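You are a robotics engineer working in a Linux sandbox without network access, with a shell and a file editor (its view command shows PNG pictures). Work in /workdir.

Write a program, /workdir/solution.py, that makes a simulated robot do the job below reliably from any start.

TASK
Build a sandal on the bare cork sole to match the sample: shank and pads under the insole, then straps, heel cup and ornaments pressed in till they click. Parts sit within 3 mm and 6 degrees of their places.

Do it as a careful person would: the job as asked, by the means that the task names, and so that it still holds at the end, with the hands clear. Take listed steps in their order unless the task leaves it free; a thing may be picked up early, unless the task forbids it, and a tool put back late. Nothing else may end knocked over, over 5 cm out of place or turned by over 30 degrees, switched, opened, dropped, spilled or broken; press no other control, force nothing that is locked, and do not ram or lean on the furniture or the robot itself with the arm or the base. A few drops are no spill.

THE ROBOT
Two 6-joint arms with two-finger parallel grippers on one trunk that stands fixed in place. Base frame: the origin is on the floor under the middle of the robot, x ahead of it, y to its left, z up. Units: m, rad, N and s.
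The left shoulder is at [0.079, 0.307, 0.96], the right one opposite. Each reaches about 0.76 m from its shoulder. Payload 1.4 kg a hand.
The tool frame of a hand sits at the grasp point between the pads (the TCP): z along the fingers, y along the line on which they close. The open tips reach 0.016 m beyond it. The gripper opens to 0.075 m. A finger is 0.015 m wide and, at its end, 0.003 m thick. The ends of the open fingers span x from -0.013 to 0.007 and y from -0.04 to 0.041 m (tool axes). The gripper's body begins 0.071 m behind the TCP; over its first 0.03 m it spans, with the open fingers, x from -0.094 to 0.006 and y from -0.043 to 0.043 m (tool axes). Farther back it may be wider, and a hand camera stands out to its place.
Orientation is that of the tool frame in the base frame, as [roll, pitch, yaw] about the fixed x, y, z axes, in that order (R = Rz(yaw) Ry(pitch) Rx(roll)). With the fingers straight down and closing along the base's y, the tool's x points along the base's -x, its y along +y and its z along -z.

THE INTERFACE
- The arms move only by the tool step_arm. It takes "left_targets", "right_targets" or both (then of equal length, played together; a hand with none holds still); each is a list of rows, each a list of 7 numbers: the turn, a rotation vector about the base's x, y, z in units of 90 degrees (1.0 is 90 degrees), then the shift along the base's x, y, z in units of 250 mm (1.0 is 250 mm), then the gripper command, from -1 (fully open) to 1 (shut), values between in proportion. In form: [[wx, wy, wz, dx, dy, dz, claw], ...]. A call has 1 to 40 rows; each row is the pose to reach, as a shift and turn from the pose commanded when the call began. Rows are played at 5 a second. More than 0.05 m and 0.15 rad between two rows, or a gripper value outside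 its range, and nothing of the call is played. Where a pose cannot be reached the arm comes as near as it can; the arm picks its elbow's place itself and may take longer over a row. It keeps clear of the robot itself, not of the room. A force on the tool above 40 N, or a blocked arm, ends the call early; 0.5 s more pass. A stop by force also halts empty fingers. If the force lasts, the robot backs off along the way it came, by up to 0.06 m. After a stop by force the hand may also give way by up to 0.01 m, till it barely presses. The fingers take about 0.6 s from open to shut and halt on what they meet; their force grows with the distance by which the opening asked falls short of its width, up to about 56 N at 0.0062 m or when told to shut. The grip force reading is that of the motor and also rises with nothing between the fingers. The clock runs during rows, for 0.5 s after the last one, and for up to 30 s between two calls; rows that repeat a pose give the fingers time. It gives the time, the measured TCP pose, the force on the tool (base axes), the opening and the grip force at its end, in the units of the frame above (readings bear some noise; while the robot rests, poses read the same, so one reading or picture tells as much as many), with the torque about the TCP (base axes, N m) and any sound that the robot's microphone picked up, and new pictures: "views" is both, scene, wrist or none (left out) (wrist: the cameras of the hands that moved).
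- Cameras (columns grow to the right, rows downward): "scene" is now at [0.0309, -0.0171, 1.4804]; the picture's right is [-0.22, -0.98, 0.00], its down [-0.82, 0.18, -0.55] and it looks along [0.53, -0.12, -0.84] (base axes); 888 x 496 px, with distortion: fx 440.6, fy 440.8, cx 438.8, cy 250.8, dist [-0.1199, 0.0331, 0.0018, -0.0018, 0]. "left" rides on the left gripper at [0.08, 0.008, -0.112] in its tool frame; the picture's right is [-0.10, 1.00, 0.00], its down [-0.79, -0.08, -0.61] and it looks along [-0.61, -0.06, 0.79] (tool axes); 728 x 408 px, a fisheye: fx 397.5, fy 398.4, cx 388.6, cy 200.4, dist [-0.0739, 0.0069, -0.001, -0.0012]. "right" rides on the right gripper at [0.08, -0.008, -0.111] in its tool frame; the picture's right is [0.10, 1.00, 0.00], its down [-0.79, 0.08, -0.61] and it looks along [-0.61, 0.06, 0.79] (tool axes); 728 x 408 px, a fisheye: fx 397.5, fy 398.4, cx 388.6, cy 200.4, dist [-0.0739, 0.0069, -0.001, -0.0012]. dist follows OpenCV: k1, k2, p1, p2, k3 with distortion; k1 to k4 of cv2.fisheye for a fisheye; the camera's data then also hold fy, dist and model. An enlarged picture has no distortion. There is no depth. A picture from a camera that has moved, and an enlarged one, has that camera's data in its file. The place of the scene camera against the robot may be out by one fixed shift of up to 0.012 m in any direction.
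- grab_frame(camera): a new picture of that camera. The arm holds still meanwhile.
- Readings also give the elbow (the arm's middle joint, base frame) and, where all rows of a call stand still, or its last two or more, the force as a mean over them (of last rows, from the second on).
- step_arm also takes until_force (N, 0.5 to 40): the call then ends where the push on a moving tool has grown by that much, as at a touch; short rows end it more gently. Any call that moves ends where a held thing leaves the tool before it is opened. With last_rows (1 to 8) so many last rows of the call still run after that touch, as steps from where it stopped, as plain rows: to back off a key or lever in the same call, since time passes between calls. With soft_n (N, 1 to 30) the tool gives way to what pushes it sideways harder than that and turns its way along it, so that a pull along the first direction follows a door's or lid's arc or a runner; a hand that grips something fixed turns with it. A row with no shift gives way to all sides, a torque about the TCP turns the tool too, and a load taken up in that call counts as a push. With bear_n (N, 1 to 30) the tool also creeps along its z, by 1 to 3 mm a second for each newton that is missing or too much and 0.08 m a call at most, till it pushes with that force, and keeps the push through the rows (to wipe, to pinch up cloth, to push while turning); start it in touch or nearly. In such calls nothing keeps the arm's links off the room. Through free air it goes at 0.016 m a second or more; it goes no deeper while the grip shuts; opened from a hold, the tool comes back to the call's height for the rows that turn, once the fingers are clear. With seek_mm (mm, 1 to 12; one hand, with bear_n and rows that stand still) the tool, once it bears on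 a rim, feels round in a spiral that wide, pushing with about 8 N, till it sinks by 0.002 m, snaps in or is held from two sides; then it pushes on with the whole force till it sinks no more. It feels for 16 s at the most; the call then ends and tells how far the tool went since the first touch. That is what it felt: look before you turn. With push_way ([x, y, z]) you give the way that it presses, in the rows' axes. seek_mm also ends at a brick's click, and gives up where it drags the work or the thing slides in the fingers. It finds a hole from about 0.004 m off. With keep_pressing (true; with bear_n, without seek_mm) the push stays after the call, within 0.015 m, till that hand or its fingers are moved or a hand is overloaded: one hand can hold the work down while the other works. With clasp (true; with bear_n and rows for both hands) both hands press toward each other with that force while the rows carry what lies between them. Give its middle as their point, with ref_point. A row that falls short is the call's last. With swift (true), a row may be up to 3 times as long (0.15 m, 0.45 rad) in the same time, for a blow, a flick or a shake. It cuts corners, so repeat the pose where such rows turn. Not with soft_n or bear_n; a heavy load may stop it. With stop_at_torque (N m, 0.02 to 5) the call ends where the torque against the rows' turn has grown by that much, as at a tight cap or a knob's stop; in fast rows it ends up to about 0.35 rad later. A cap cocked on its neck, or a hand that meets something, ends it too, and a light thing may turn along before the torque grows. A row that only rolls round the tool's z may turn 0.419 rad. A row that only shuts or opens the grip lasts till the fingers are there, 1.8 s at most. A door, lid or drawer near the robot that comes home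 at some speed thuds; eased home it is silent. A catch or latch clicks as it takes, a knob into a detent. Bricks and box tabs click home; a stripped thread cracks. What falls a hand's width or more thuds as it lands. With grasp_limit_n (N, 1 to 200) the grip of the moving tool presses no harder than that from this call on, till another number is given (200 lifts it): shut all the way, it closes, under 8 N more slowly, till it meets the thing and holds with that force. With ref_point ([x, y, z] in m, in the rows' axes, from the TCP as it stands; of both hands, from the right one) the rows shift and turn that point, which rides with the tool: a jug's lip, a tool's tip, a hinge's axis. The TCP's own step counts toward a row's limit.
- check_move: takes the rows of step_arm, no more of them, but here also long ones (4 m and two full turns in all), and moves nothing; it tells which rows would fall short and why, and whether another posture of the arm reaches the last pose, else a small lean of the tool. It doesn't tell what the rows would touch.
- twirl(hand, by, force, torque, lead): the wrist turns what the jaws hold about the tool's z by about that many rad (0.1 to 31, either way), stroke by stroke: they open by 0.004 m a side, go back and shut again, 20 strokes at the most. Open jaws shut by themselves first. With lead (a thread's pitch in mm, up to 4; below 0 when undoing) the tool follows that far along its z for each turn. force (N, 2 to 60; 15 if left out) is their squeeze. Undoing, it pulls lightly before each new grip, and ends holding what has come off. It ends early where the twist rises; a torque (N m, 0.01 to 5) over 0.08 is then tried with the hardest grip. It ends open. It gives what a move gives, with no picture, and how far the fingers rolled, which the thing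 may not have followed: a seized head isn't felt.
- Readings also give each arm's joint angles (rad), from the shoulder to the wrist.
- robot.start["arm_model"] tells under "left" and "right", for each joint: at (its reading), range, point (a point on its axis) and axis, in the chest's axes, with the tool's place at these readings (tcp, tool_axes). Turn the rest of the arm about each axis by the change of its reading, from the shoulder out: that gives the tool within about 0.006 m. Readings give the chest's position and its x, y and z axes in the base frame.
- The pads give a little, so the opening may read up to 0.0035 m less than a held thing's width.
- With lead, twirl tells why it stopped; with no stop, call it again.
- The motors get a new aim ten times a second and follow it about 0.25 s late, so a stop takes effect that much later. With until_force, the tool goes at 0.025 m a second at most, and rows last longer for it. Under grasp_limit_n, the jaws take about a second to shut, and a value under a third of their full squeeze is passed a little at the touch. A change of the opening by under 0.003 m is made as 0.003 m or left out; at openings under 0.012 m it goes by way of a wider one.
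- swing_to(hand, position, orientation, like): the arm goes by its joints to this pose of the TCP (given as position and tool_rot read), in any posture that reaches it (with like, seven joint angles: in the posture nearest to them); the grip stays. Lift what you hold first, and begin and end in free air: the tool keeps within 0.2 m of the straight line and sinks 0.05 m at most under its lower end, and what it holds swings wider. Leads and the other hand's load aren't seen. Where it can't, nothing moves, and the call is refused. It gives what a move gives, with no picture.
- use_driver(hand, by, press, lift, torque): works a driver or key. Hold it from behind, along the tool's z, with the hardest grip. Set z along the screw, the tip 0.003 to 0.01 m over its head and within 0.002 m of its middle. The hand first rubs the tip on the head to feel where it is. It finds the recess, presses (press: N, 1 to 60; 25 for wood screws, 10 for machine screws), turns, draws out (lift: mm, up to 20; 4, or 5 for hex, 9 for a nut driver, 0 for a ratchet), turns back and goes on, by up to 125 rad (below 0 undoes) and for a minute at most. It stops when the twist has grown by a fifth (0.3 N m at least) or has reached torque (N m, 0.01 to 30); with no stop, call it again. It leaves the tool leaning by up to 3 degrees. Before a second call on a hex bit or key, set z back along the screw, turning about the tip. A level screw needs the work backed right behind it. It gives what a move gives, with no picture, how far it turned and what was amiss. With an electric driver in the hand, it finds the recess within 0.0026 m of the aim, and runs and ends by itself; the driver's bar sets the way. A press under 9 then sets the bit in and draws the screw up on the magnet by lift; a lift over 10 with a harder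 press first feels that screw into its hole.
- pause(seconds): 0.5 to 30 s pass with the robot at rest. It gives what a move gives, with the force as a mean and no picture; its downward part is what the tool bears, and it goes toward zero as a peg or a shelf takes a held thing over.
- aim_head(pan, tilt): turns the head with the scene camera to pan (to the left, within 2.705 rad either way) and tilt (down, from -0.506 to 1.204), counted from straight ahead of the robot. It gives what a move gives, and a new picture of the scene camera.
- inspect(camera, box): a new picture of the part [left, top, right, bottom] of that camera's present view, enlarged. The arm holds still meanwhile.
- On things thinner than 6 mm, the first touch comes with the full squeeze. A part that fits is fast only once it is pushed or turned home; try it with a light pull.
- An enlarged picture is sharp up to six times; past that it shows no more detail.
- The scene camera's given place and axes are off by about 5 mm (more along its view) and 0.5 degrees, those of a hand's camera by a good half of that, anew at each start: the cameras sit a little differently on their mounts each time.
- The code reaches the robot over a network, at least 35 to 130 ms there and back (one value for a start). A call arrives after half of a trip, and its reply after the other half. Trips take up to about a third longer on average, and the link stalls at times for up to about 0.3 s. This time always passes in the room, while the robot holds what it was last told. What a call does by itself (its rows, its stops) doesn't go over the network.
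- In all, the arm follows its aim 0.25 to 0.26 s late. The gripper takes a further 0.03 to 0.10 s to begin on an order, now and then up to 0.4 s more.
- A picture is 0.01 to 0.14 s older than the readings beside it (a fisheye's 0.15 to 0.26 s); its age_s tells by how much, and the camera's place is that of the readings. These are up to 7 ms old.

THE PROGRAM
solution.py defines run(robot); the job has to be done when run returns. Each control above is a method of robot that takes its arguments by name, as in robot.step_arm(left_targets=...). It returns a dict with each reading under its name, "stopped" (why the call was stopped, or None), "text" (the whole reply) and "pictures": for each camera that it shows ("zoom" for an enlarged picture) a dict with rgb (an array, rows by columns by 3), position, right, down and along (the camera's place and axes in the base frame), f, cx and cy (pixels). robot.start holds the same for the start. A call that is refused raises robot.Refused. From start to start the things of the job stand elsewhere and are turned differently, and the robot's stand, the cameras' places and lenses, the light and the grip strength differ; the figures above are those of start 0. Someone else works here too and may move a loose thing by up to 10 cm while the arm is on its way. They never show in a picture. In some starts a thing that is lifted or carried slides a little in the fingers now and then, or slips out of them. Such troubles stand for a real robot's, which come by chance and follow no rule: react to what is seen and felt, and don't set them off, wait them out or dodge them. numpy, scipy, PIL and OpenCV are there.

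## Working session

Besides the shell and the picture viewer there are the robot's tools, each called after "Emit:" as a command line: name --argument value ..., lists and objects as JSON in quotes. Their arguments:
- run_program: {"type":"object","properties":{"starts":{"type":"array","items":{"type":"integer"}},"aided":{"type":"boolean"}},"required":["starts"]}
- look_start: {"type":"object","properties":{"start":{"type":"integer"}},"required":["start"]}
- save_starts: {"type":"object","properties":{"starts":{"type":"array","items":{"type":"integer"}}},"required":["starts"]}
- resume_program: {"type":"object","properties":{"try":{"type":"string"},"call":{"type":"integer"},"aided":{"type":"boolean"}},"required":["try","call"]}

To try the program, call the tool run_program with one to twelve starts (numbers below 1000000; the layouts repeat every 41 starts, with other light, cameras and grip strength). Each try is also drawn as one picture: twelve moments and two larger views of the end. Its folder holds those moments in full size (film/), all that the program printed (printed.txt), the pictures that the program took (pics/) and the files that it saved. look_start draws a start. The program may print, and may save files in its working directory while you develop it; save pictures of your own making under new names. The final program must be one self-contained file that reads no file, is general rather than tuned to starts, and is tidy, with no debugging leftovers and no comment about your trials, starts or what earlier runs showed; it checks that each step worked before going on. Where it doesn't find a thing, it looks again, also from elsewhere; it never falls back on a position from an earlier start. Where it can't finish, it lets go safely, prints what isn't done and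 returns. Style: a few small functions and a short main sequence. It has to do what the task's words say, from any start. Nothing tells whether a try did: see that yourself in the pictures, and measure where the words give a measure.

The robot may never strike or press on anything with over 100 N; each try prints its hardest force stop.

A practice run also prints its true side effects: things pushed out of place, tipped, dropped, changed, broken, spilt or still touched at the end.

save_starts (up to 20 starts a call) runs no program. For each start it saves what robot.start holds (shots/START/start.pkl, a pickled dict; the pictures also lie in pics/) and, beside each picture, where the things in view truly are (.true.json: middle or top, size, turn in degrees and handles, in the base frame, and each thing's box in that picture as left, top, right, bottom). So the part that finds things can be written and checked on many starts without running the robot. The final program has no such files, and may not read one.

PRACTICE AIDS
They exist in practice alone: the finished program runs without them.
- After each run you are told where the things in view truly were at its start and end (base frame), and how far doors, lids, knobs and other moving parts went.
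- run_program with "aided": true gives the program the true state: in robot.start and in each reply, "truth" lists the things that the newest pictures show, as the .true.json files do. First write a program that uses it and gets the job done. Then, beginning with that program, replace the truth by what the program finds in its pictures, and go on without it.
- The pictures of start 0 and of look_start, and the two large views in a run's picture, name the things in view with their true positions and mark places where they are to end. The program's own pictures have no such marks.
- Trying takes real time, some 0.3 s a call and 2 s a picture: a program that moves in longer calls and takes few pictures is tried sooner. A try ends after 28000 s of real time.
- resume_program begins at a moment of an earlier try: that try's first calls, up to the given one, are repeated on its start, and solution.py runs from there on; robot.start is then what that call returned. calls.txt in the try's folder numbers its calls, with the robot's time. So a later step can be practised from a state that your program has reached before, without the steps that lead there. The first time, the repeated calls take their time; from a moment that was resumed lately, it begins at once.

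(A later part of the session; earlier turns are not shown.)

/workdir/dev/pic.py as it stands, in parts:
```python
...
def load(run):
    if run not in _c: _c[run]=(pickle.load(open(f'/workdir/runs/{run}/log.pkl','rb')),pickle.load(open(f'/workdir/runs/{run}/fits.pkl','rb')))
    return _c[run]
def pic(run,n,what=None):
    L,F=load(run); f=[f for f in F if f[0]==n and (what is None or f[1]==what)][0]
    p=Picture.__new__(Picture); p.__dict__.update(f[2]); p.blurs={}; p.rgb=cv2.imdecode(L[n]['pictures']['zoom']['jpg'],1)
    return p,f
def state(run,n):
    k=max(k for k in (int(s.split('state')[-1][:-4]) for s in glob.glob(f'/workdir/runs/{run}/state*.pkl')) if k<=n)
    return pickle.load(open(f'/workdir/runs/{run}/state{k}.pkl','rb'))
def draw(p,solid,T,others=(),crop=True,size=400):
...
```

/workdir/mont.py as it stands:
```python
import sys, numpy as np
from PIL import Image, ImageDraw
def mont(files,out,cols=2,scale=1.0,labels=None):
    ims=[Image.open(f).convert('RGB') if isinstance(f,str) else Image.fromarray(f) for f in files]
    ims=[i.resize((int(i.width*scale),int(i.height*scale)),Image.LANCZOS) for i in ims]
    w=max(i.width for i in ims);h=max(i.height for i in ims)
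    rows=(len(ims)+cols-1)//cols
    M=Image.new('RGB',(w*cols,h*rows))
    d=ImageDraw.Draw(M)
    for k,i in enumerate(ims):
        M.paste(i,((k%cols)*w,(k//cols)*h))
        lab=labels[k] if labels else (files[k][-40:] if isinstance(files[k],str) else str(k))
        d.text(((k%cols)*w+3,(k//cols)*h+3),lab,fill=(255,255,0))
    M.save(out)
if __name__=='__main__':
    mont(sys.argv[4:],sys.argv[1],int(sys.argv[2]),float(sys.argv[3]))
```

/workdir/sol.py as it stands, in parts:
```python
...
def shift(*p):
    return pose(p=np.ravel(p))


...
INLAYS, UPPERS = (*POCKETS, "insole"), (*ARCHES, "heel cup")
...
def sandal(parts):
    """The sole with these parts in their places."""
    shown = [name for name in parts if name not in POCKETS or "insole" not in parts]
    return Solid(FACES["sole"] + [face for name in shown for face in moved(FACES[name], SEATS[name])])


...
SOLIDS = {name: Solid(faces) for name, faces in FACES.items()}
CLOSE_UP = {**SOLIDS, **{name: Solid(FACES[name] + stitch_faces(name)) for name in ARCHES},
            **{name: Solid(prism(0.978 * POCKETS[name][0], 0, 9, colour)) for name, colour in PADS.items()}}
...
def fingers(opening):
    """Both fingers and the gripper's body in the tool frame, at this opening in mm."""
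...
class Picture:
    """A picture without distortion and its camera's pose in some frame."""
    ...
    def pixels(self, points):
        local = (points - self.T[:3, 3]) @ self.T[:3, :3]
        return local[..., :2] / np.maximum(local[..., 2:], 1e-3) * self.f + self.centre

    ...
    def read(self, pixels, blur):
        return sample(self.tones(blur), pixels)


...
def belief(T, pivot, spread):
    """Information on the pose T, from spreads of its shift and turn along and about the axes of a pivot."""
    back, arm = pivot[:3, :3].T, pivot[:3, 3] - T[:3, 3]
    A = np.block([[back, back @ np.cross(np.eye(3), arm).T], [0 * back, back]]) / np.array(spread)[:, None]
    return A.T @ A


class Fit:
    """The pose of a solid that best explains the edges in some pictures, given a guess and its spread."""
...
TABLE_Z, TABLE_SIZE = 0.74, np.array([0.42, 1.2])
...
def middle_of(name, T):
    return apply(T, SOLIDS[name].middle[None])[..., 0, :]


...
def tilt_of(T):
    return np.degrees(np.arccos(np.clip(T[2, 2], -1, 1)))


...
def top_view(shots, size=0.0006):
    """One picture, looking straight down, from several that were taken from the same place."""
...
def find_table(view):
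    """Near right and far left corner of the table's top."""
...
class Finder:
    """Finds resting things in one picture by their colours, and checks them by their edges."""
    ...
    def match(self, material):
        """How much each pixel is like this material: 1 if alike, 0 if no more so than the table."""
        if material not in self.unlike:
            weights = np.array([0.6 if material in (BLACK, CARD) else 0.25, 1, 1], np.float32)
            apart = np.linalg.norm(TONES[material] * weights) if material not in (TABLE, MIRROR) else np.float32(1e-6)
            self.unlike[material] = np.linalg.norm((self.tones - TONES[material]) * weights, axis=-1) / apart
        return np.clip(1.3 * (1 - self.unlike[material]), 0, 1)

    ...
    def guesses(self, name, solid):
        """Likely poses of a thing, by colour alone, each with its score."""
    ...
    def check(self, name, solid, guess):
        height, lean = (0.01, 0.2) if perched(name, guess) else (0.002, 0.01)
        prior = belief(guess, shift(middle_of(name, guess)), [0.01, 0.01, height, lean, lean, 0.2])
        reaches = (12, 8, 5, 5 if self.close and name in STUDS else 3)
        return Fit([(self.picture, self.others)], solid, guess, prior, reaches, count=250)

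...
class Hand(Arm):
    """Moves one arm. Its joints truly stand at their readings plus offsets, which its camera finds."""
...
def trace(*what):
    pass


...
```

View /workdir/v/m.png

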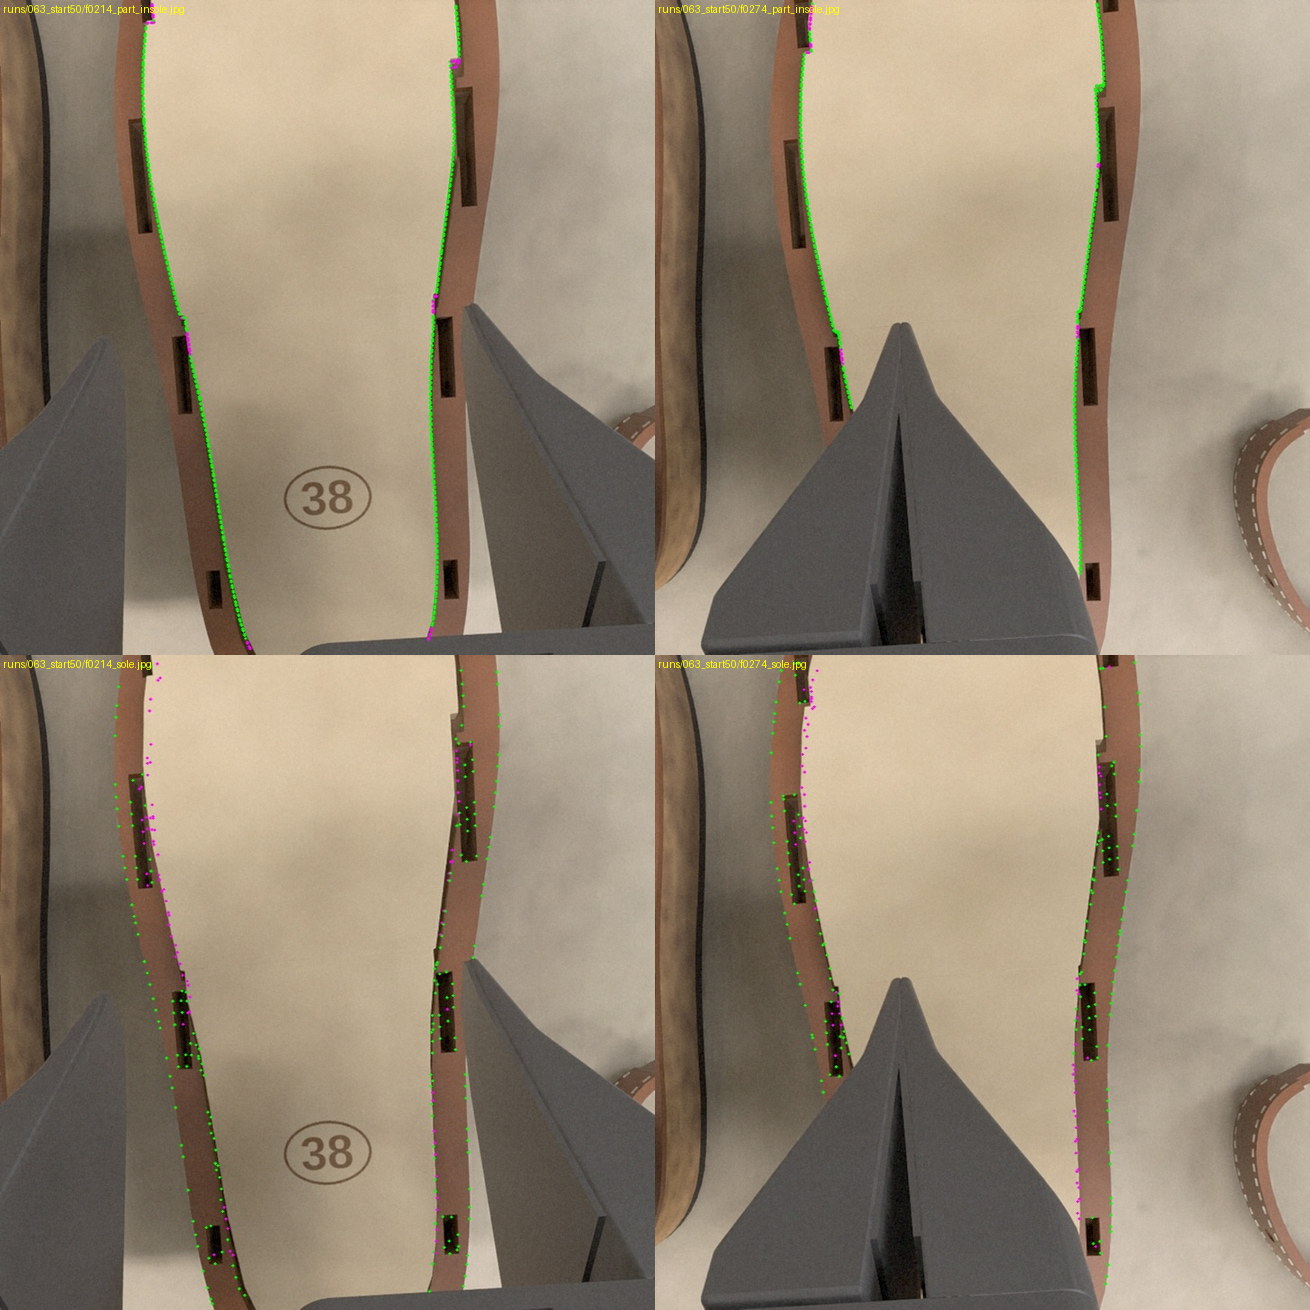

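```bash
cd /workdir && cat > dev/show.py <<'E'
import sys; sys.path[:0]=['/workdir','/workdir/dev']
from pic import *
from mont import mont
def raw(run,n):
    L,F=load(run); return cv2.imdecode(L[n]['pictures']['zoom']['jpg'],1)
if __name__=='__main__':
    ims=[raw(*(lambda a:(a[0],int(a[1])))(s.split(':'))) for s in sys.argv[3:]]
    mont(ims,'/workdir/v/m.png',int(sys.argv[1]),float(sys.argv[2]))
E
cat mont.py | tail -5; python3 dev/show.py 3 0.55 063_start68:547 063_start68:562 063_start68:572 063_start48:467 063_start48:472 063_start48:477
```

```text
        lab=labels[k] if labels else (files[k][-40:] if isinstance(files[k],str) else str(k))
        d.text(((k%cols)*w+3,(k//cols)*h+3),lab,fill=(255,255,0))
    M.save(out)
if __name__=='__main__':
    mont(sys.argv[4:],sys.argv[1],int(sys.argv[2]),float(sys.argv[3]))
```

View /workdir/v/m.png

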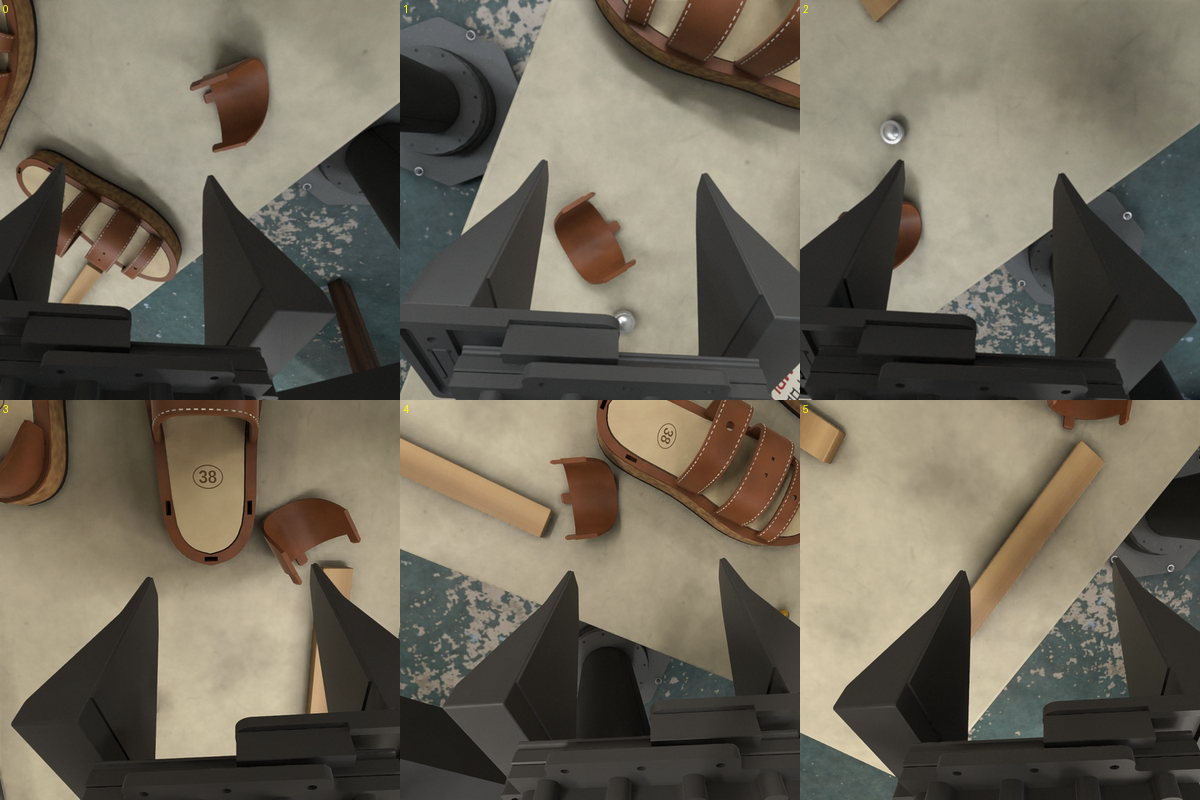

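```bash
cd /workdir && cat > dev/dbgfind.py <<'E'
import sys; sys.path[:0]=['/workdir','/workdir/dev']
from pic import *
import sol
def setup(run,n):
    p,f=pic(run,n); st=state(run,n); tool,width=f[5],f[6]
    return p,st,tool,width
if __name__=='__main__':
    run,n,name=sys.argv[1],int(sys.argv[2]),sys.argv[3]
    p,st,tool,width=setup(run,n)
    known=[(sandal(st['built']) if k=='sole' else SOLIDS[k],T) for k,T in st['poses'].items() if k!=name and np.linalg.norm(T[:3,3]-tool[:3,3])<.35]+[(fingers(round(width,1)),tool)]
    F=Finder(p,st['table'],known)
    g=sorted(F.guesses(name,SOLIDS[name]),key=lambda g:-g[0])
    print(len(g))
    for s,T in g[:12]:
        fit=F.check(name,SOLIDS[name],T); print(round(s,2),middle_of(name,T)*1e3,round(tilt_of(T)),'q',round(fit.quality,2),fit.seen,middle_of(name,fit.T)*1e3)
    m=F.match(LEATHER if name in UPPERS else SOLIDS[name].material[0])
    ims=[cv2.resize(p.rgb,m.shape[::-1]),np.dstack([m*255]*3).astype(np.uint8),np.dstack([F.open*255,F.on_table*255,F.open*0]).astype(np.uint8)]
    from mont import mont; mont(ims,'/workdir/v/m.png',3,420/m.shape[0])
E
cd dev; python3 dbgfind.py 063_start68 547 "heel cup"
```

```text
Traceback (most recent call last):
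  File "/workdir/dev/dbgfind.py", line 9, in <module>
    p,st,tool,width=setup(run,n)
                    ~~~~~^^^^^^^
  File "/workdir/dev/dbgfind.py", line 5, in setup
    p,f=pic(run,n); st=state(run,n); tool,width=f[5],f[6]
        ~~~^^^^^^^
  File "/workdir/dev/pic.py", line 9, in pic
    L,F=load(run); f=[f for f in F if f[0]==n and (what is None or f[1]==what)][0]
                     ~~~~~~~~~~~~~~~~~~~~~~~~~~~~~~~~~~~~~~~~~~~~~~~~~~~~~~~~~~^^^
IndexError: list index out of range
```

View /workdir/v/m.png

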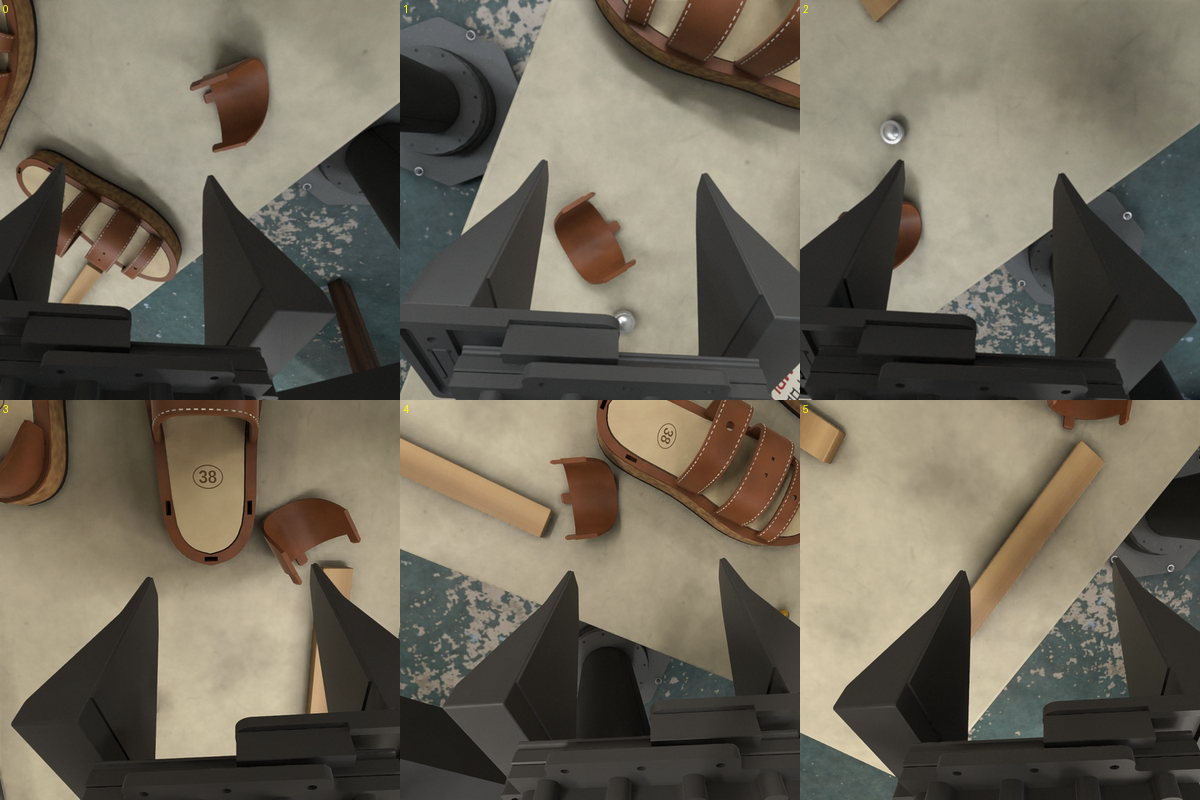

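```bash
cd /workdir && cat dev/logrig.py; python3 - <<'E'
import re
s=open('/workdir/dev/dbgfind.py').read()
s=s.replace("""    p,f=pic(run,n); st=state(run,n); tool,width=f[5],f[6]
    return p,st,tool,width
""","""    L,F=load(run); st=state(run,n); rd={}
    for e in L[:n+1]: rd.update({k:v for k,v in e.items() if k!='pictures'})
    side=L[n]['args']['camera']; d=st['hands'][side=='right']
    h=Hand.__new__(Hand); h.__dict__.update(d); h.nominal=Arm(side); h.rig=type('R',(),{'readings':rd})
    z=dict(L[n]['pictures']['zoom']); z['rgb']=cv2.imdecode(z['jpg'],1)
    return Picture(z,h.tool@h.mount),st,h.tool,h.width
""")
open('/workdir/dev/dbgfind.py','w').write(s)
E
cd dev; python3 dbgfind.py 063_start68 547 "heel cup"
```

```text
import sys,time,pickle; sys.path[:0]=['/workdir','/workdir/dev']
import numpy as np
np.set_printoptions(precision=2,suppress=True,linewidth=200)
class Logged:
    """wraps robot; keeps every call"""
    def __init__(s,robot):
        s._r=robot; s.start=robot.start; s.Refused=robot.Refused; s.log=[dict(robot.start,n=0,call='start',args={})]; s.notes=[]
    def __getattr__(s,name):
        def f(**k):
            t=time.time(); r=getattr(s._r,name)(**k)
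            e={kk:v for kk,v in r.items() if kk!='arm_model'}; e.update(call=name,args=k,n=len(s.log),wall=time.time()-t); s.pack(e); s.log.append(e); return r
        return f
    def pack(s,e):
        import cv2
        if e.get('pictures'): e['pictures']={k:v if v['rgb'] is None else dict(v,rgb=None,jpg=cv2.imencode('.jpg',np.asarray(v['rgb']),[1,97,cv2.IMWRITE_JPEG_SAMPLING_FACTOR,cv2.IMWRITE_JPEG_SAMPLING_FACTOR_444])[1]) for k,v in e['pictures'].items()}
    def save(s):
        s.pack(s.log[0]); pickle.dump(s.log,open('log.pkl','wb'))
270
0.8 [477.91   3.84 764.25] 90 q 0.38 204 [479.64   3.46 765.08]
0.78 [477.91   3.84 764.25] 90 q 0.35 213 [479.18   4.76 765.31]
0.78 [480.24   5.57 764.25] 90 q 0.41 205 [479.61   3.38 765.17]
0.74 [473.29   0.41 764.25] 90 q 0.14 211 [473.79  -2.12 764.6 ]
0.74 [475.86   6.03 764.25] 90 q 0.36 211 [478.     5.75 763.61]
0.73 [475.59   2.12 764.25] 90 q 0.14 214 [473.43  -1.79 764.12]
0.73 [484.59   5.12 764.25] 90 q 0.2 228 [482.75   6.55 764.3 ]
0.72 [473.29   0.41 764.25] 90 q 0.11 215 [473.69  -2.01 763.84]
0.7 [473.29   0.41 764.25] 90 q 0.07 206 [474.56  -1.79 765.36]
0.69 [475.59   2.12 764.25] 90 q 0.15 209 [473.39  -0.11 763.83]
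0.69 [479.85  15.51 755.59] 148 q 0.24 201 [478.92  13.62 755.34]
0.69 [473.54   4.29 764.25] 90 q 0.26 211 [474.71   5.98 763.66]
```

```bash
cd /workdir/dev && cat > cupfit.py <<'E'
from dbgfind import *
from mont import mont
ims=[]
for run,n in (('063_start68',547),('063_start68',562),('063_start48',467),('063_start48',472)):
    name='heel cup'; p,st,tool,width=setup(run,n)
    known=[(sandal(st['built']) if k=='sole' else SOLIDS[k],T) for k,T in st['poses'].items() if k!=name and np.linalg.norm(T[:3,3]-tool[:3,3])<.35]+[(fingers(round(width,1)),tool)]
    F=Finder(p,st['table'],known); S=SOLIDS[name]
    g=sorted(F.guesses(name,S),key=lambda g:-g[0])[:12]
    fit=max((F.check(name,S,T) for s,T in g),key=lambda f:f.quality); ims.append(draw(p,S,fit.T,known,size=330))
    f2=max((Fit([(p,known)],S,T,belief(T,shift(middle_of(name,T)),[.01,.01,.003,.2,.2,.2]),(12,12,8,8,5,3),count=250) for s,T in g),key=lambda f:f.quality)
    ims.append(draw(p,S,f2.T,known,size=330)); print(run,n,fit.quality,f2.quality,middle_of(name,f2.T)*1e3,'up in part',f2.T[2,:3],np.degrees(np.arctan2(f2.T[2,0],f2.T[2,1])))
mont([i[...,::-1] for i in ims],'/workdir/v/m.png',4,1)
E
python3 cupfit.py; python3 - <<'E'
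from pic import *
for run in ('063_start68','063_start48','063_start41'):
    L,F=load(run); last=None
    for e in L:
        for t in e.get('truth') or []:
            if t['name'].startswith('heel cup') and (last is None or t['size']!=last['size']) and t['centre'][2]<.77: print(run,e['n'],{k:v for k,v in t.items() if k not in('box','name')}); last=t
E
```

```text
063_start68 547 0.4137931034482759 0.8317829457364341 [479.39   3.94 761.55] up in part [ 0.26  0.97 -0.01] 14.780143313515197
063_start68 562 0.3978583196046129 0.9193548387096776 [479.27   4.93 762.38] up in part [ 0.25  0.97 -0.02] 14.629618384874071
063_start48 467 0.3816543816543817 0.8528174936921785 [392.51 209.41 761.11] up in part [ 0.23  0.97 -0.01] 13.262904990866597
063_start48 472 0.49935567010309284 0.9433838051349575 [395.73 206.34 762.5 ] up in part [ 0.23  0.97 -0.01] 13.313456768380945
063_start68 0 {'centre': [0.505, 0.072, 0.763], 'size': [0.068, 0.047, 0.057], 'yaw': -29.0, 'tilt': 90, 'foot_top_z': [0.74, 0.787]}
063_start48 0 {'centre': [0.307, -0.165, 0.763], 'size': [0.068, 0.047, 0.057], 'yaw': -61.0, 'tilt': 90, 'foot_top_z': [0.74, 0.787]}
063_start41 0 {'centre': [0.467, -0.15, 0.763], 'size': [0.068, 0.047, 0.057], 'yaw': 0.0, 'tilt': 90, 'foot_top_z': [0.74, 0.787]}
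```

View /workdir/v/m.png

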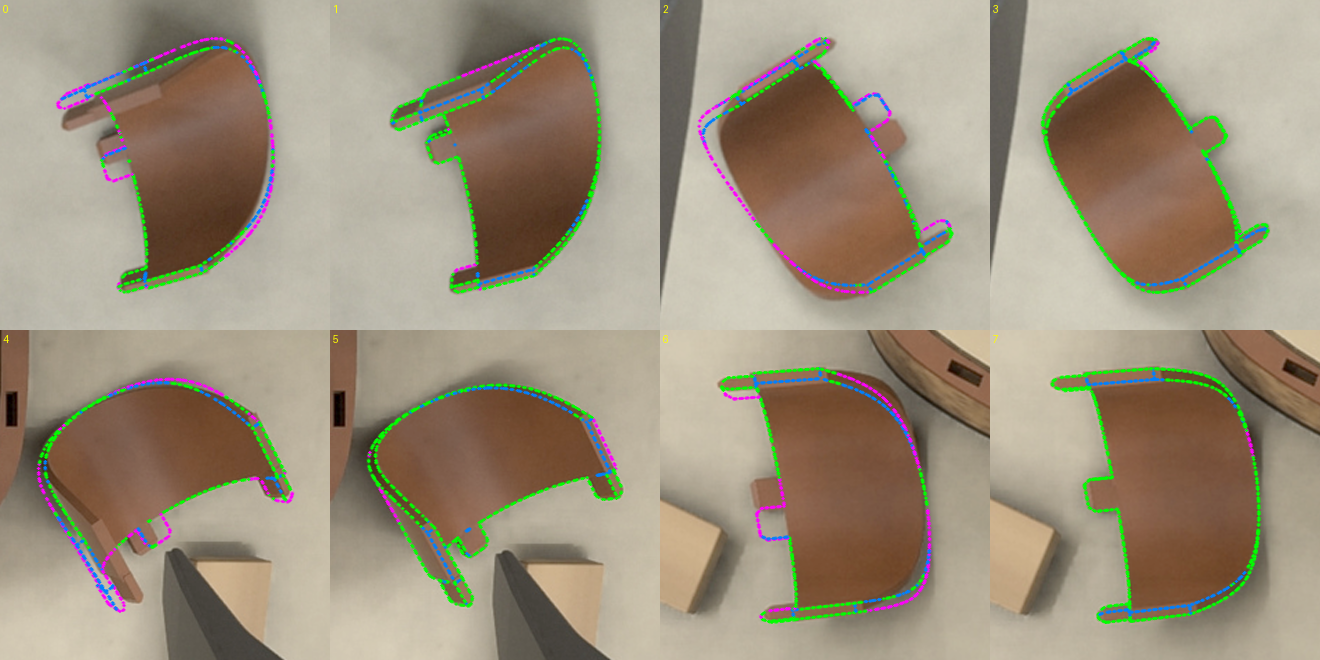

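```bash
cd /workdir/dev && cat > dbgtop.py <<'E'
from pic import *
def top(run,k=0):
    L,F=load(run); ns=[e['n'] for e in L if e['call']=='inspect' and e['args']['camera']=='scene'][9*k:9*k+9]
    return top_view([dict(L[n]['pictures']['zoom'],rgb=cv2.imdecode(L[n]['pictures']['zoom']['jpg'],1)) for n in ns])
if __name__=='__main__':
    v=top(sys.argv[1],int(sys.argv[2])); t=find_table(v); print(t)
    im=v.rgb.copy(); px=v.pixels(np.c_[t,[TABLE_Z]*2]).astype(int); cv2.rectangle(im,tuple(px[0]),tuple(px[1]),(255,0,0),2)
    cv2.imwrite('/workdir/v/m.png',cv2.resize(im,None,fx=.48,fy=.48,interpolation=cv2.INTER_AREA)[...,::-1])
E
python3 dbgtop.py 063_start58 0; python3 - <<'E'
from pic import *
for r in sorted(glob.glob('/workdir/runs/0[4-6]*_start17')):
    try: st=state(r.split('/')[-1],150); print(r,st['table'].round(3).tolist(),st['correction'][:3,3]*1e3)
    except Exception as e: pass
E
```

```text
[[ 0.17 -0.48]
 [ 0.59  0.72]]
/workdir/runs/059_start17 [[0.179, -0.483], [0.599, 0.717]] [ 10.59 -11.1    0.  ]
```

View /workdir/v/m.png

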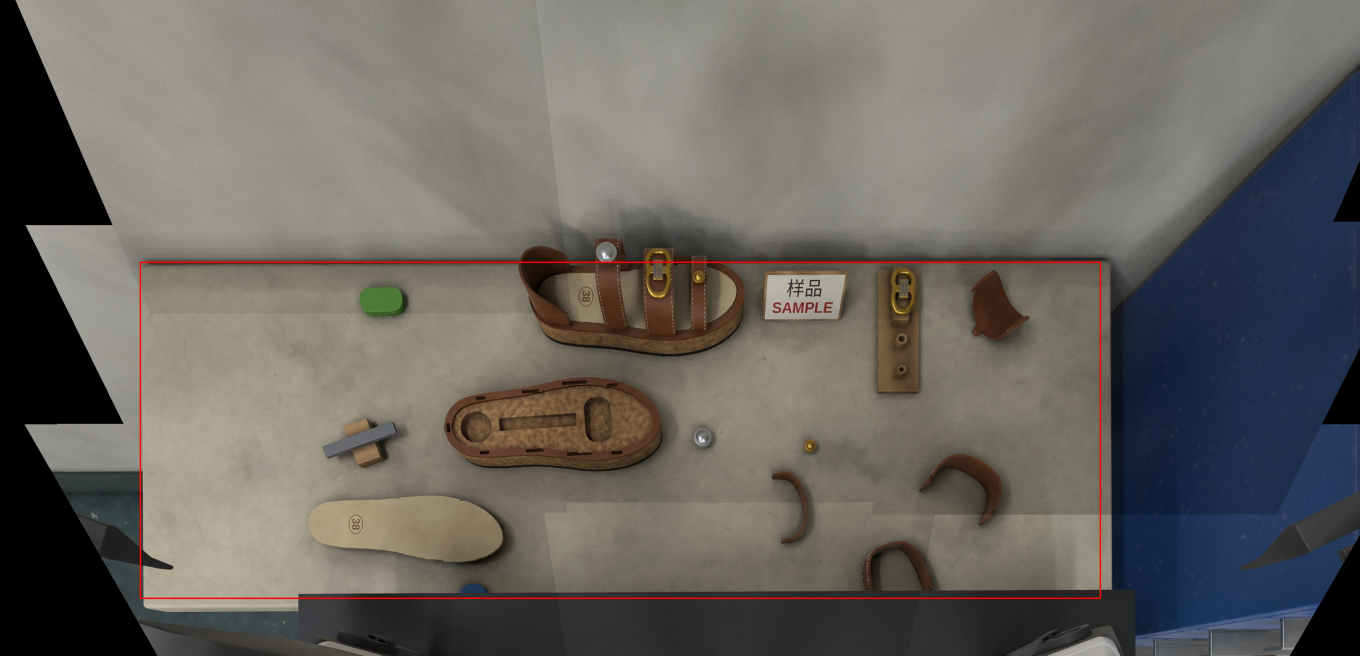

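```bash
cd /workdir/dev && python3 dbgfind.py 063_start58 80 "heel pad"; cp ../v/m.png ../v/a.png; python3 dbgfind.py 063_start58 85 "heel pad"; cd ..; python3 mont.py v/m.png 1 1 v/a.png v/m.png; grep -h "scan" runs/059_start17/trace.txt | head -12; grep -n "def viewpoints" -A22 src/60_plan.py
```

```text
93
0.68 [178.64 302.79 757.85] 90 q 0.22 213 [178.9  302.9  757.85]
0.68 [178.64 302.79 757.85] 90 q 0.21 210 [178.56 303.21 757.85]
0.67 [176.76 303.07 757.85] 90 q 0.29 192 [175.56 301.92 757.86]
0.67 [176.76 303.07 757.85] 90 q 0.26 197 [175.48 302.17 757.86]
0.64 [182.12 301.2  757.85] 90 q 0.27 213 [182.57 305.63 757.89]
0.64 [182.12 301.2  757.85] 90 q 0.3 207 [182.33 306.23 757.91]
0.63 [187.31 295.05 757.85] 90 q 0.25 219 [187.42 299.19 757.9 ]
0.63 [187.31 295.05 757.85] 90 q 0.25 215 [187.42 299.06 757.91]
0.6 [186.94 297.26 757.85] 90 q 0.23 219 [189.69 296.1  757.83]
0.6 [186.94 297.26 757.85] 90 q 0.25 226 [189.47 296.42 757.82]
0.6 [186.65 296.23 757.85] 90 q 0.27 210 [187.01 296.4  757.83]
0.6 [186.65 296.23 757.85] 90 q 0.31 205 [186.94 296.49 757.84]
217
0.47 [189.7  303.99 757.85] 90 q 0.15 250 [190.66 306.48 757.8 ]
0.47 [189.7  303.99 757.85] 90 q 0.16 247 [190.67 306.37 757.8 ]
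0.46 [188.15 302.22 757.85] 90 q 0.17 250 [187.09 304.74 757.86]
0.46 [188.15 302.22 757.85] 90 q 0.22 250 [186.79 304.04 757.89]
0.43 [190.76 302.12 757.85] 90 q 0.19 250 [192.52 304.3  757.8 ]
0.43 [190.76 302.12 757.85] 90 q 0.17 250 [192.6 304.5 757.8]
0.42 [189.72 301.7  757.85] 90 q 0.2 249 [186.65 307.11 757.84]
0.42 [189.72 301.7  757.85] 90 q 0.03 241 [193.12 302.84 757.84]
0.39 [188.68 301.29 757.85] 90 q 0.18 250 [185.73 298.11 757.95]
0.39 [188.68 301.29 757.85] 90 q 0.19 250 [186.21 298.28 757.93]
0.38 [187.11 301.8  757.85] 90 q 0.13 250 [183.81 302.11 757.86]
0.38 [187.11 301.8  757.85] 90 q 0.2 250 [186.19 301.38 757.93]
[63] scan [ 47.9 -15.9  74. ] {}
[65] scan [ 47.9 -34.3  74. ] {}
[67] scan [ 27.9 -15.9  74. ] {}
[71] scan [47.9  2.5 74. ] {}
[75] scan [ 27.9 -34.3  74. ] {}
[78] scan [27.9  2.5 74. ] {}
[81] scan [47.9 20.9 74. ] {}
[83] scan [27.9 20.9 74. ] {'heel pad': array([192., 297., 743.])}
[89] scan [22.9 45.3 74. ] {}
[402] scan [26.   5.9 74. ] {}
347:def viewpoints(hand, room, point, near, far, height):
348-    """Joint positions, at least so high over the table, at which the hand's camera sees this point above the fingers."""
349-    middle, spread = np.array([0, 0.4, 1.5, 0.7, 0, 0]), np.array([1.4, 0.8, 1.0, 0.75, 0.6, 1.8])
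350-    joints = middle + spread * np.random.default_rng(0).uniform(-1, 1, (120000, 6))
351-    local = apply(inv(hand.forward(joints) @ hand.mount), np.array([point]))[:, 0]
352-    distance = np.linalg.norm(local, axis=1)
353-    joints = joints[(unit(local) @ unit(np.array([0, -0.17, 1])) > 0.993) & (distance > near) & (distance < far)]
354-    free, above = room.clearance(hand, joints, hand_balls(OPEN))
355-    tools = hand.forward(joints)
356-    return joints[(free > 0.04) & (above > height) & (tools[:, 2, 2] < -0.6) & ((tools @ hand.mount)[:, 2, 2] < -0.6)]
```

View /workdir/v/m.png

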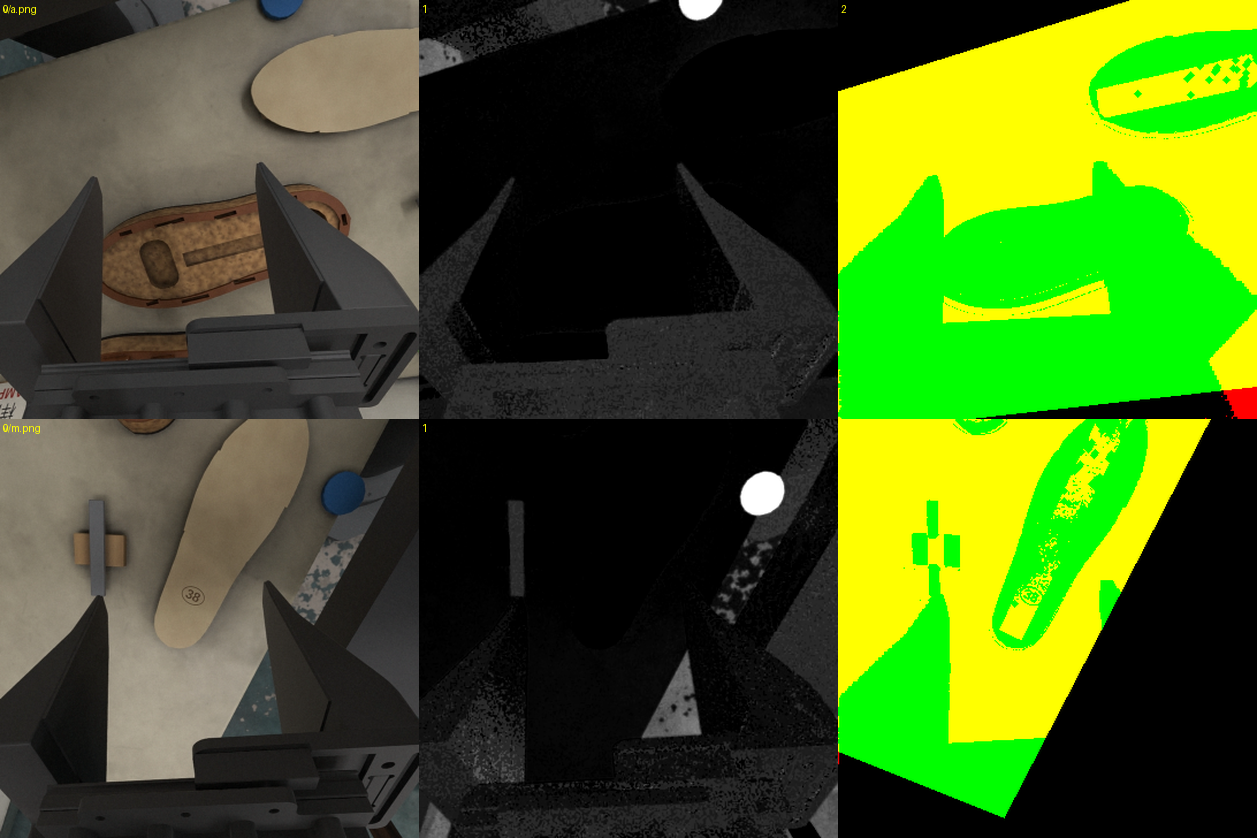

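```bash
cd /workdir/dev && cat aims.py; python3 aims.py 063_start50 left 214 234 | cut -c1-150 | head -24
```

```text
from pic import *
def aims(run,side,a,b):
    L,F=load(run); ks=sorted(int(s.split('state')[-1][:-4]) for s in glob.glob(f'/workdir/runs/{run}/state*.pkl')); k=max(x for x in ks if x<=a)
    st=state(run,k); h=st['hands'][side=='right']; A=Arm(side); T=A.forward(h['aim']); o=A.outward
    for n in range(k+1,b+1):
        e=L[n]
        if e['call']=='swing_to' and e['args']['hand']==side: T=pose(Rotation.from_euler('xyz',e['args']['orientation']).as_matrix(),e['args']['position'])
        rows=e['args'].get(side+'_targets')
        if not rows: continue
        Ts=[nudged(T,np.r_[np.array(r[3:6])*.25,np.array(r[:3])*np.pi/2]) for r in rows]; T=Ts[-1]
        R=pose(Rotation.from_euler('xyz',e[side+'_tool_rot']).as_matrix(),e[side+'_position']); j=A.inverse(R)[0]
        if n>=a: yield n,A.inverse(np.array(Ts))[0],j
if __name__=='__main__':
    np.set_printoptions(precision=0); last=None
    for n,q,j in aims(sys.argv[1],sys.argv[2],int(sys.argv[3]),int(sys.argv[4])):
        if last is not None: print(n,len(q),'peak-from',(q[-2]-last)[:4]*1e3,'end-from',(q[-1]-last)[:4]*1e3,'moved',(j-last)[:4]*1e3,'peak-now',(q[-2]-j)[:4]*1e3)
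        last=j
216 14 peak-from [-104.  131. -238.  202.] end-from [-104.  112. -243.  210.] moved [-100.  105. -232.  204.] peak-now [-4. 26. -7. -2.]
217 9 peak-from [-11.  47.  -2. -23.] end-from [ -4.  26.  -6. -16.] moved [ -4.  16.  -3. -10.] peak-now [ -6.  31.   1. -13.]
218 3 peak-from [ 6. 18. 14. 18.] end-from [ 6. 18. 14. 18.] moved [ 5.  3. -2.  2.] peak-now [ 1. 15. 16. 16.]
219 3 peak-from [ 3. 16. 17. 24.] end-from [ 3. 16. 17. 24.] moved [ 1. -1.  4. -2.] peak-now [ 2. 17. 13. 27.]
220 4 peak-from [ 0. 41. 12. 29.] end-from [ 0. 41. 12. 29.] moved [ 0.  1.  1. -1.] peak-now [-0. 39. 11. 31.]
221 3 peak-from [-0.  2. -7.  2.] end-from [-0.  2. -7.  2.] moved [-3. -4. -4.  3.] peak-now [ 2.  6. -4. -0.]
222 8 peak-from [ 110. -138.  231. -200.] end-from [ 103. -116.  227. -193.] moved [ 104. -120.  226. -193.] peak-now [  6. -18.   5.  -7.]
224 2 peak-from [-0.  4.  1. -0.] end-from [-0.  4.  1. -0.] moved [-1.  1. -0.  1.] peak-now [ 1.  3.  1. -1.]
225 14 peak-from [-106.  137. -229.  201.] end-from [-106.  115. -235.  209.] moved [-101.  111. -225.  209.] peak-now [-5. 25. -4. -8.]
226 9 peak-from [-11.  41.   1. -34.] end-from [ -5.  19.  -4. -26.] moved [ -4.   8.   5. -26.] peak-now [-7. 33. -4. -8.]
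227 3 peak-from [ 6. 18. 18. 12.] end-from [ 6. 18. 18. 12.] moved [ 5.  0.  4. -2.] peak-now [ 1. 17. 14. 14.]
228 3 peak-from [ 4. 18. 16. 21.] end-from [ 4. 18. 16. 21.] moved [ 1.  0.  1. -2.] peak-now [ 2. 18. 15. 23.]
229 3 peak-from [ 4. 18. 16. 28.] end-from [ 4. 18. 16. 28.] moved [ 1. -0.  1. -0.] peak-now [ 3. 18. 15. 29.]
230 3 peak-from [ 5. 19. 16. 35.] end-from [ 5. 19. 16. 35.] moved [-0. -1.  2.  1.] peak-now [ 5. 20. 14. 33.]
231 4 peak-from [-0. 41. 15. 26.] end-from [-0. 41. 15. 26.] moved [-2.  3. -2. -1.] peak-now [ 1. 38. 16. 27.]
232 3 peak-from [-0.  3. -6. -1.] end-from [-0.  3. -6. -1.] moved [-0. -5.  2. -2.] peak-now [-0.  9. -8.  1.]
233 8 peak-from [ 108. -135.  210. -185.] end-from [ 101. -113.  206. -177.] moved [ 102. -121.  213. -182.] peak-now [  6. -14.  -3.  -3.]
```

```bash
cd /workdir && python3 - <<'E'
import glob,re
for part in ('insole','shank','heel pad','forefoot pad'):
    print(part)
    out=[]
    for d in sorted(glob.glob('runs/05[5-9]*')+glob.glob('runs/06*')):
        try: L=open(d+'/trace.txt').read().split('\n')
        except: continue
        seq=[]
        for i,l in enumerate(L):
            if re.match(rf'\[\d+\] part {part} ',l): seq.append(float(L[i+1].split()[-1]) if 'unseated' in L[i+1] else -1)
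        if seq: out.append((d[5:],seq))
    print(' n',len(out),'first ok',sum(len(s)==1 for _,s in out))
    for d,s in out:
        if len(s)>1: print('  ',d,' '.join(f'{x:.1f}' for x in s))
E
```

```text
insole
 n 42 first ok 25
   055_start4 2.9 0.4
   057_start1 3.3 3.3 0.4
   057_start10 3.8 3.0 0.6
   057_start11 2.8 0.4
   057_start4 2.8 0.8
   057_start5 6.4 1.1
   058_start14 3.1 0.4
   058_start41 2.3 1.8
   058_start47 1.9 1.4
   059_start15 4.2 1.0
   060_start28 4.1 0.8
   060_start29 6.0 0.7
   060_start8 4.5 3.8 3.2 3.2 0.3
   063_start41 4.2 2.7 0.6
   063_start48 6.3 0.6
   063_start50 3.7 4.3 4.2 3.2 3.2 2.9 2.8
   063_start54 8.2 5.2 3.0 2.9 5.1 2.8 2.7
shank
 n 47 first ok 39
   057_start10 2.1 0.3
   057_start5 5.0 1.3
   058_start12 2.2 2.5 1.5
   059_start20 3.9 5.6 5.6 5.5 5.0 0.6
   059_start21 3.7 0.5
   060_start24 5.3 1.0
   063_start54 5.9 0.6
   063_start68 4.2 6.7 6.4 6.0 5.8 5.6 5.4 0.7
heel pad
 n 46 first ok 31
   055_start10 2.2 5.0 5.6 5.6 5.6 5.5 6.6 6.4 6.2 5.4 5.3 6.7 6.3 7.1 7.1 7.9 7.3 8.4 5.0 5.0 5.0 5.1 4.8 5.1 3.8 3.3 5.8 3.7 4.5 3.2
   055_start2 2.1 1.9 1.9 1.7
   055_start7 11.6 10.9 6.9 10.7 3.6 3.8 5.3 5.6 5.3 5.3 4.9 4.7 5.5 5.4 5.8 5.3 5.1 5.1 5.1 4.2 4.7 5.7 5.5 5.1 9.6 9.2 9.3 -1.0 6.4 6.4 6.0 6.2 6.2 6.4 5.2 4.7 4.8 5.6 5.4 5.4
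   057_start11 3.8 0.3
   057_start7 4.0 0.6
   058_start12 4.7 0.3
   058_start44 6.0 0.4
   059_start18 5.7 1.0
   059_start21 5.3 1.2
   060_start25 9.5 9.2 8.9 6.3 5.8 5.3 5.8 1.2
   063_start41 10.6 11.2 11.0 11.1 11.0 10.8 10.8 9.6 9.4 9.3 8.3 0.4
   063_start48 8.3 8.0 0.4
   063_start50 7.1 0.7
   063_start54 8.3 8.0 7.8 1.0
   063_start68 8.6 6.6 0.6
forefoot pad
 n 44 first ok 33
   055_start0 1.8 2.1 1.8
   055_start1 2.2 2.1 2.1 1.8
   055_start2 10.5 1.6
   055_start4 2.0 2.0 1.9 1.8
   055_start8 8.6 2.3 2.2 2.2 2.1 1.5
   057_start1 7.0 1.2
   057_start5 6.9 1.4
   059_start17 6.6 0.7
   060_start23 5.9 1.0
   060_start29 7.9 0.4
   063_start68 7.2 0.5
```

```bash
cd /workdir && python3 - <<'E'
import glob,re
for d in sorted(glob.glob('runs/060*')+glob.glob('runs/063*')):
    L=open(d+'/trace.txt').read().split('\n')
    for i,l in enumerate(L):
        if re.match(r'\[\d+\] part heel pad ',l):
            dn=[x for x in L[:i] if '] down' in x][-1]; f=lambda s:re.sub(r' +',' ',s).replace('[ ','[')
            print(d[5:],f(dn)[:90],'|',f(l.split('heel pad')[1])); break
E
python3 - <<'E'
import sys; sys.path[:0]=['/workdir','/workdir/dev']
from pic import *
from mont import mont
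ims=[]
for run in ('063_start41','063_start48','063_start54','063_start68'):
    L,F=load(run); fs=[f for f in F if f[1]=='part heel pad']; n=fs[0][0]
    h=[f for f in F if f[1]=='hold heel pad' and f[0]<n][-1]; s=[f for f in F if f[1]=='sole' and f[0]<n][-1]
    p,f=pic(run,h[0],'hold heel pad'); ims.append(draw(p,CLOSE_UP['heel pad'],f[3],[(fingers(round(f[6],1)),f[5])],size=320))
    p,f=pic(run,n,'part heel pad'); ims.append(draw(p,SOLIDS['heel pad'],f[3],size=320))
mont([i[...,::-1] for i in ims],'/workdir/v/m.png',4,1)
E
```

```text
060_start2 [120] down [0. 0.5 -1.2 0.7 -0. 0.2] TRUE [-0.2 -0.4 -0.6] yaw 22.0 tilt 2 |  l q 0.90 n 391 [-1.5 -0.2 1.8 1.7 0.6 -0.3]
060_start23 [113] down [-0.4 0.2 -2.7 -0.2 0.2 -0.3] TRUE [-0.6 -0.5 -2.6] yaw -41.0 tilt 1 |  l q 0.91 n 350 [-2. 1.4 1.9 0.6 2.2 -0.2]
060_start24 [127] down [-0.6 0.9 -2.6 -0. 0.4 -0.3] TRUE [-1.1 0.5 -2.6] yaw -26.0 tilt 1 |  l q 0.87 n 357 [-0.2 0.5 0.4 0.7 1.4 0.1]
060_start25 [144] down [-0.4 1.4 -2.4 0.4 0.1 -0.4] TRUE [-1.2 1.5 -1.6] yaw -9.0 tilt 10 |  l q 0.93 n 500 [-0.9 2.2 8.3 19.8 8.9 -0.8]
060_start26 [108] down [0.1 -0.2 -1.4 0.4 0.1 0.1] TRUE [0.8 -0. -1.6] yaw 61.0 tilt 3 |  l q 0.89 n 412 [-0. -0.1 0.7 -0. -0.2 0. ]
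060_start28 [119] down [-0.4 0.3 -1. 0.9 0.1 0.4] TRUE [-0.6 -0.5 0.4] yaw 32.0 tilt 4 |  l q 0.94 n 406 [0.8 0.9 2.7 0. 1.7 -1. ]
060_start29 [133] down [-0.9 0.3 -1.4 0. 0.1 0.1] TRUE [-1.4 0.1 -0.6] yaw -19.0 tilt 3 |  l q 0.85 n 387 [-0.4 0.2 0.4 0.4 1.1 -0. ]
060_start8 [127] down [-0. 0.2 -0.3 0.3 0.3 0.2] TRUE [0.2 -0.4 0.4] yaw 24.0 tilt 3 |  r q 0.85 n 407 [-0.3 0.4 0.4 0.5 -0.2 -0.4]
063_start41 [164] down [-0.1 0.2 -1.6 -0.2 0.4 -0.7] TRUE [-2.6 1.5 -0.6] yaw -41.0 tilt 1 |  l q 0.92 n 486 [-2.6 2.2 6.6 12.5 15.6 -0.8]
063_start45 [119] down [0.8 -0.1 -1.7 0.1 0.2 0.3] TRUE [-1.1 -1.5 -0.6] yaw 6.0 tilt 1 |  l q 0.83 n 283 [-0.2 -0.2 0.3 0.7 -2.2 -0.1]
063_start48 [104] down [0.2 -0.3 -1.9 0.1 0.1 0.2] TRUE [-2.5 0.6 -0.6] yaw 74.0 tilt 0 |  l q 0.96 n 458 [-2.8 0.7 5.3 3.2 17. 2.4]
063_start50 [124] down [0.5 0.7 -2.7 0.2 0.1 0.1] TRUE [-0.9 0.6 -1.6] yaw -26.0 tilt 5 |  l q 0.64 n 334 [-2. 0. 4.4 2.9 13.7 -0.2]
063_start54 [121] down [-0.9 0.4 -2.2 0.4 0.2 -0.1] TRUE [-3.6 0.5 -0.6] yaw 78.0 tilt 1 |  l q 0.91 n 488 [-3.2 1. 6.3 7. 17.7 3.2]
063_start61 [143] down [0.3 0.1 -1.6 -0.2 0. -0.2] TRUE [-1.1 1.1 -0.6] yaw -89.0 tilt 1 |  l q 0.82 n 242 [-0.3 0.3 -0.1 -0.1 -1.1 0.3]
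063_start68 [237] down [-0.4 -0. -1.6 -0.1 0.2 -0.1] TRUE [-2.4 -0.1 -0.6] yaw -46.0 tilt 1 |  l q 0.96 n 449 [-2.4 0.6 5.1 1.7 17.6 -6.4]
```

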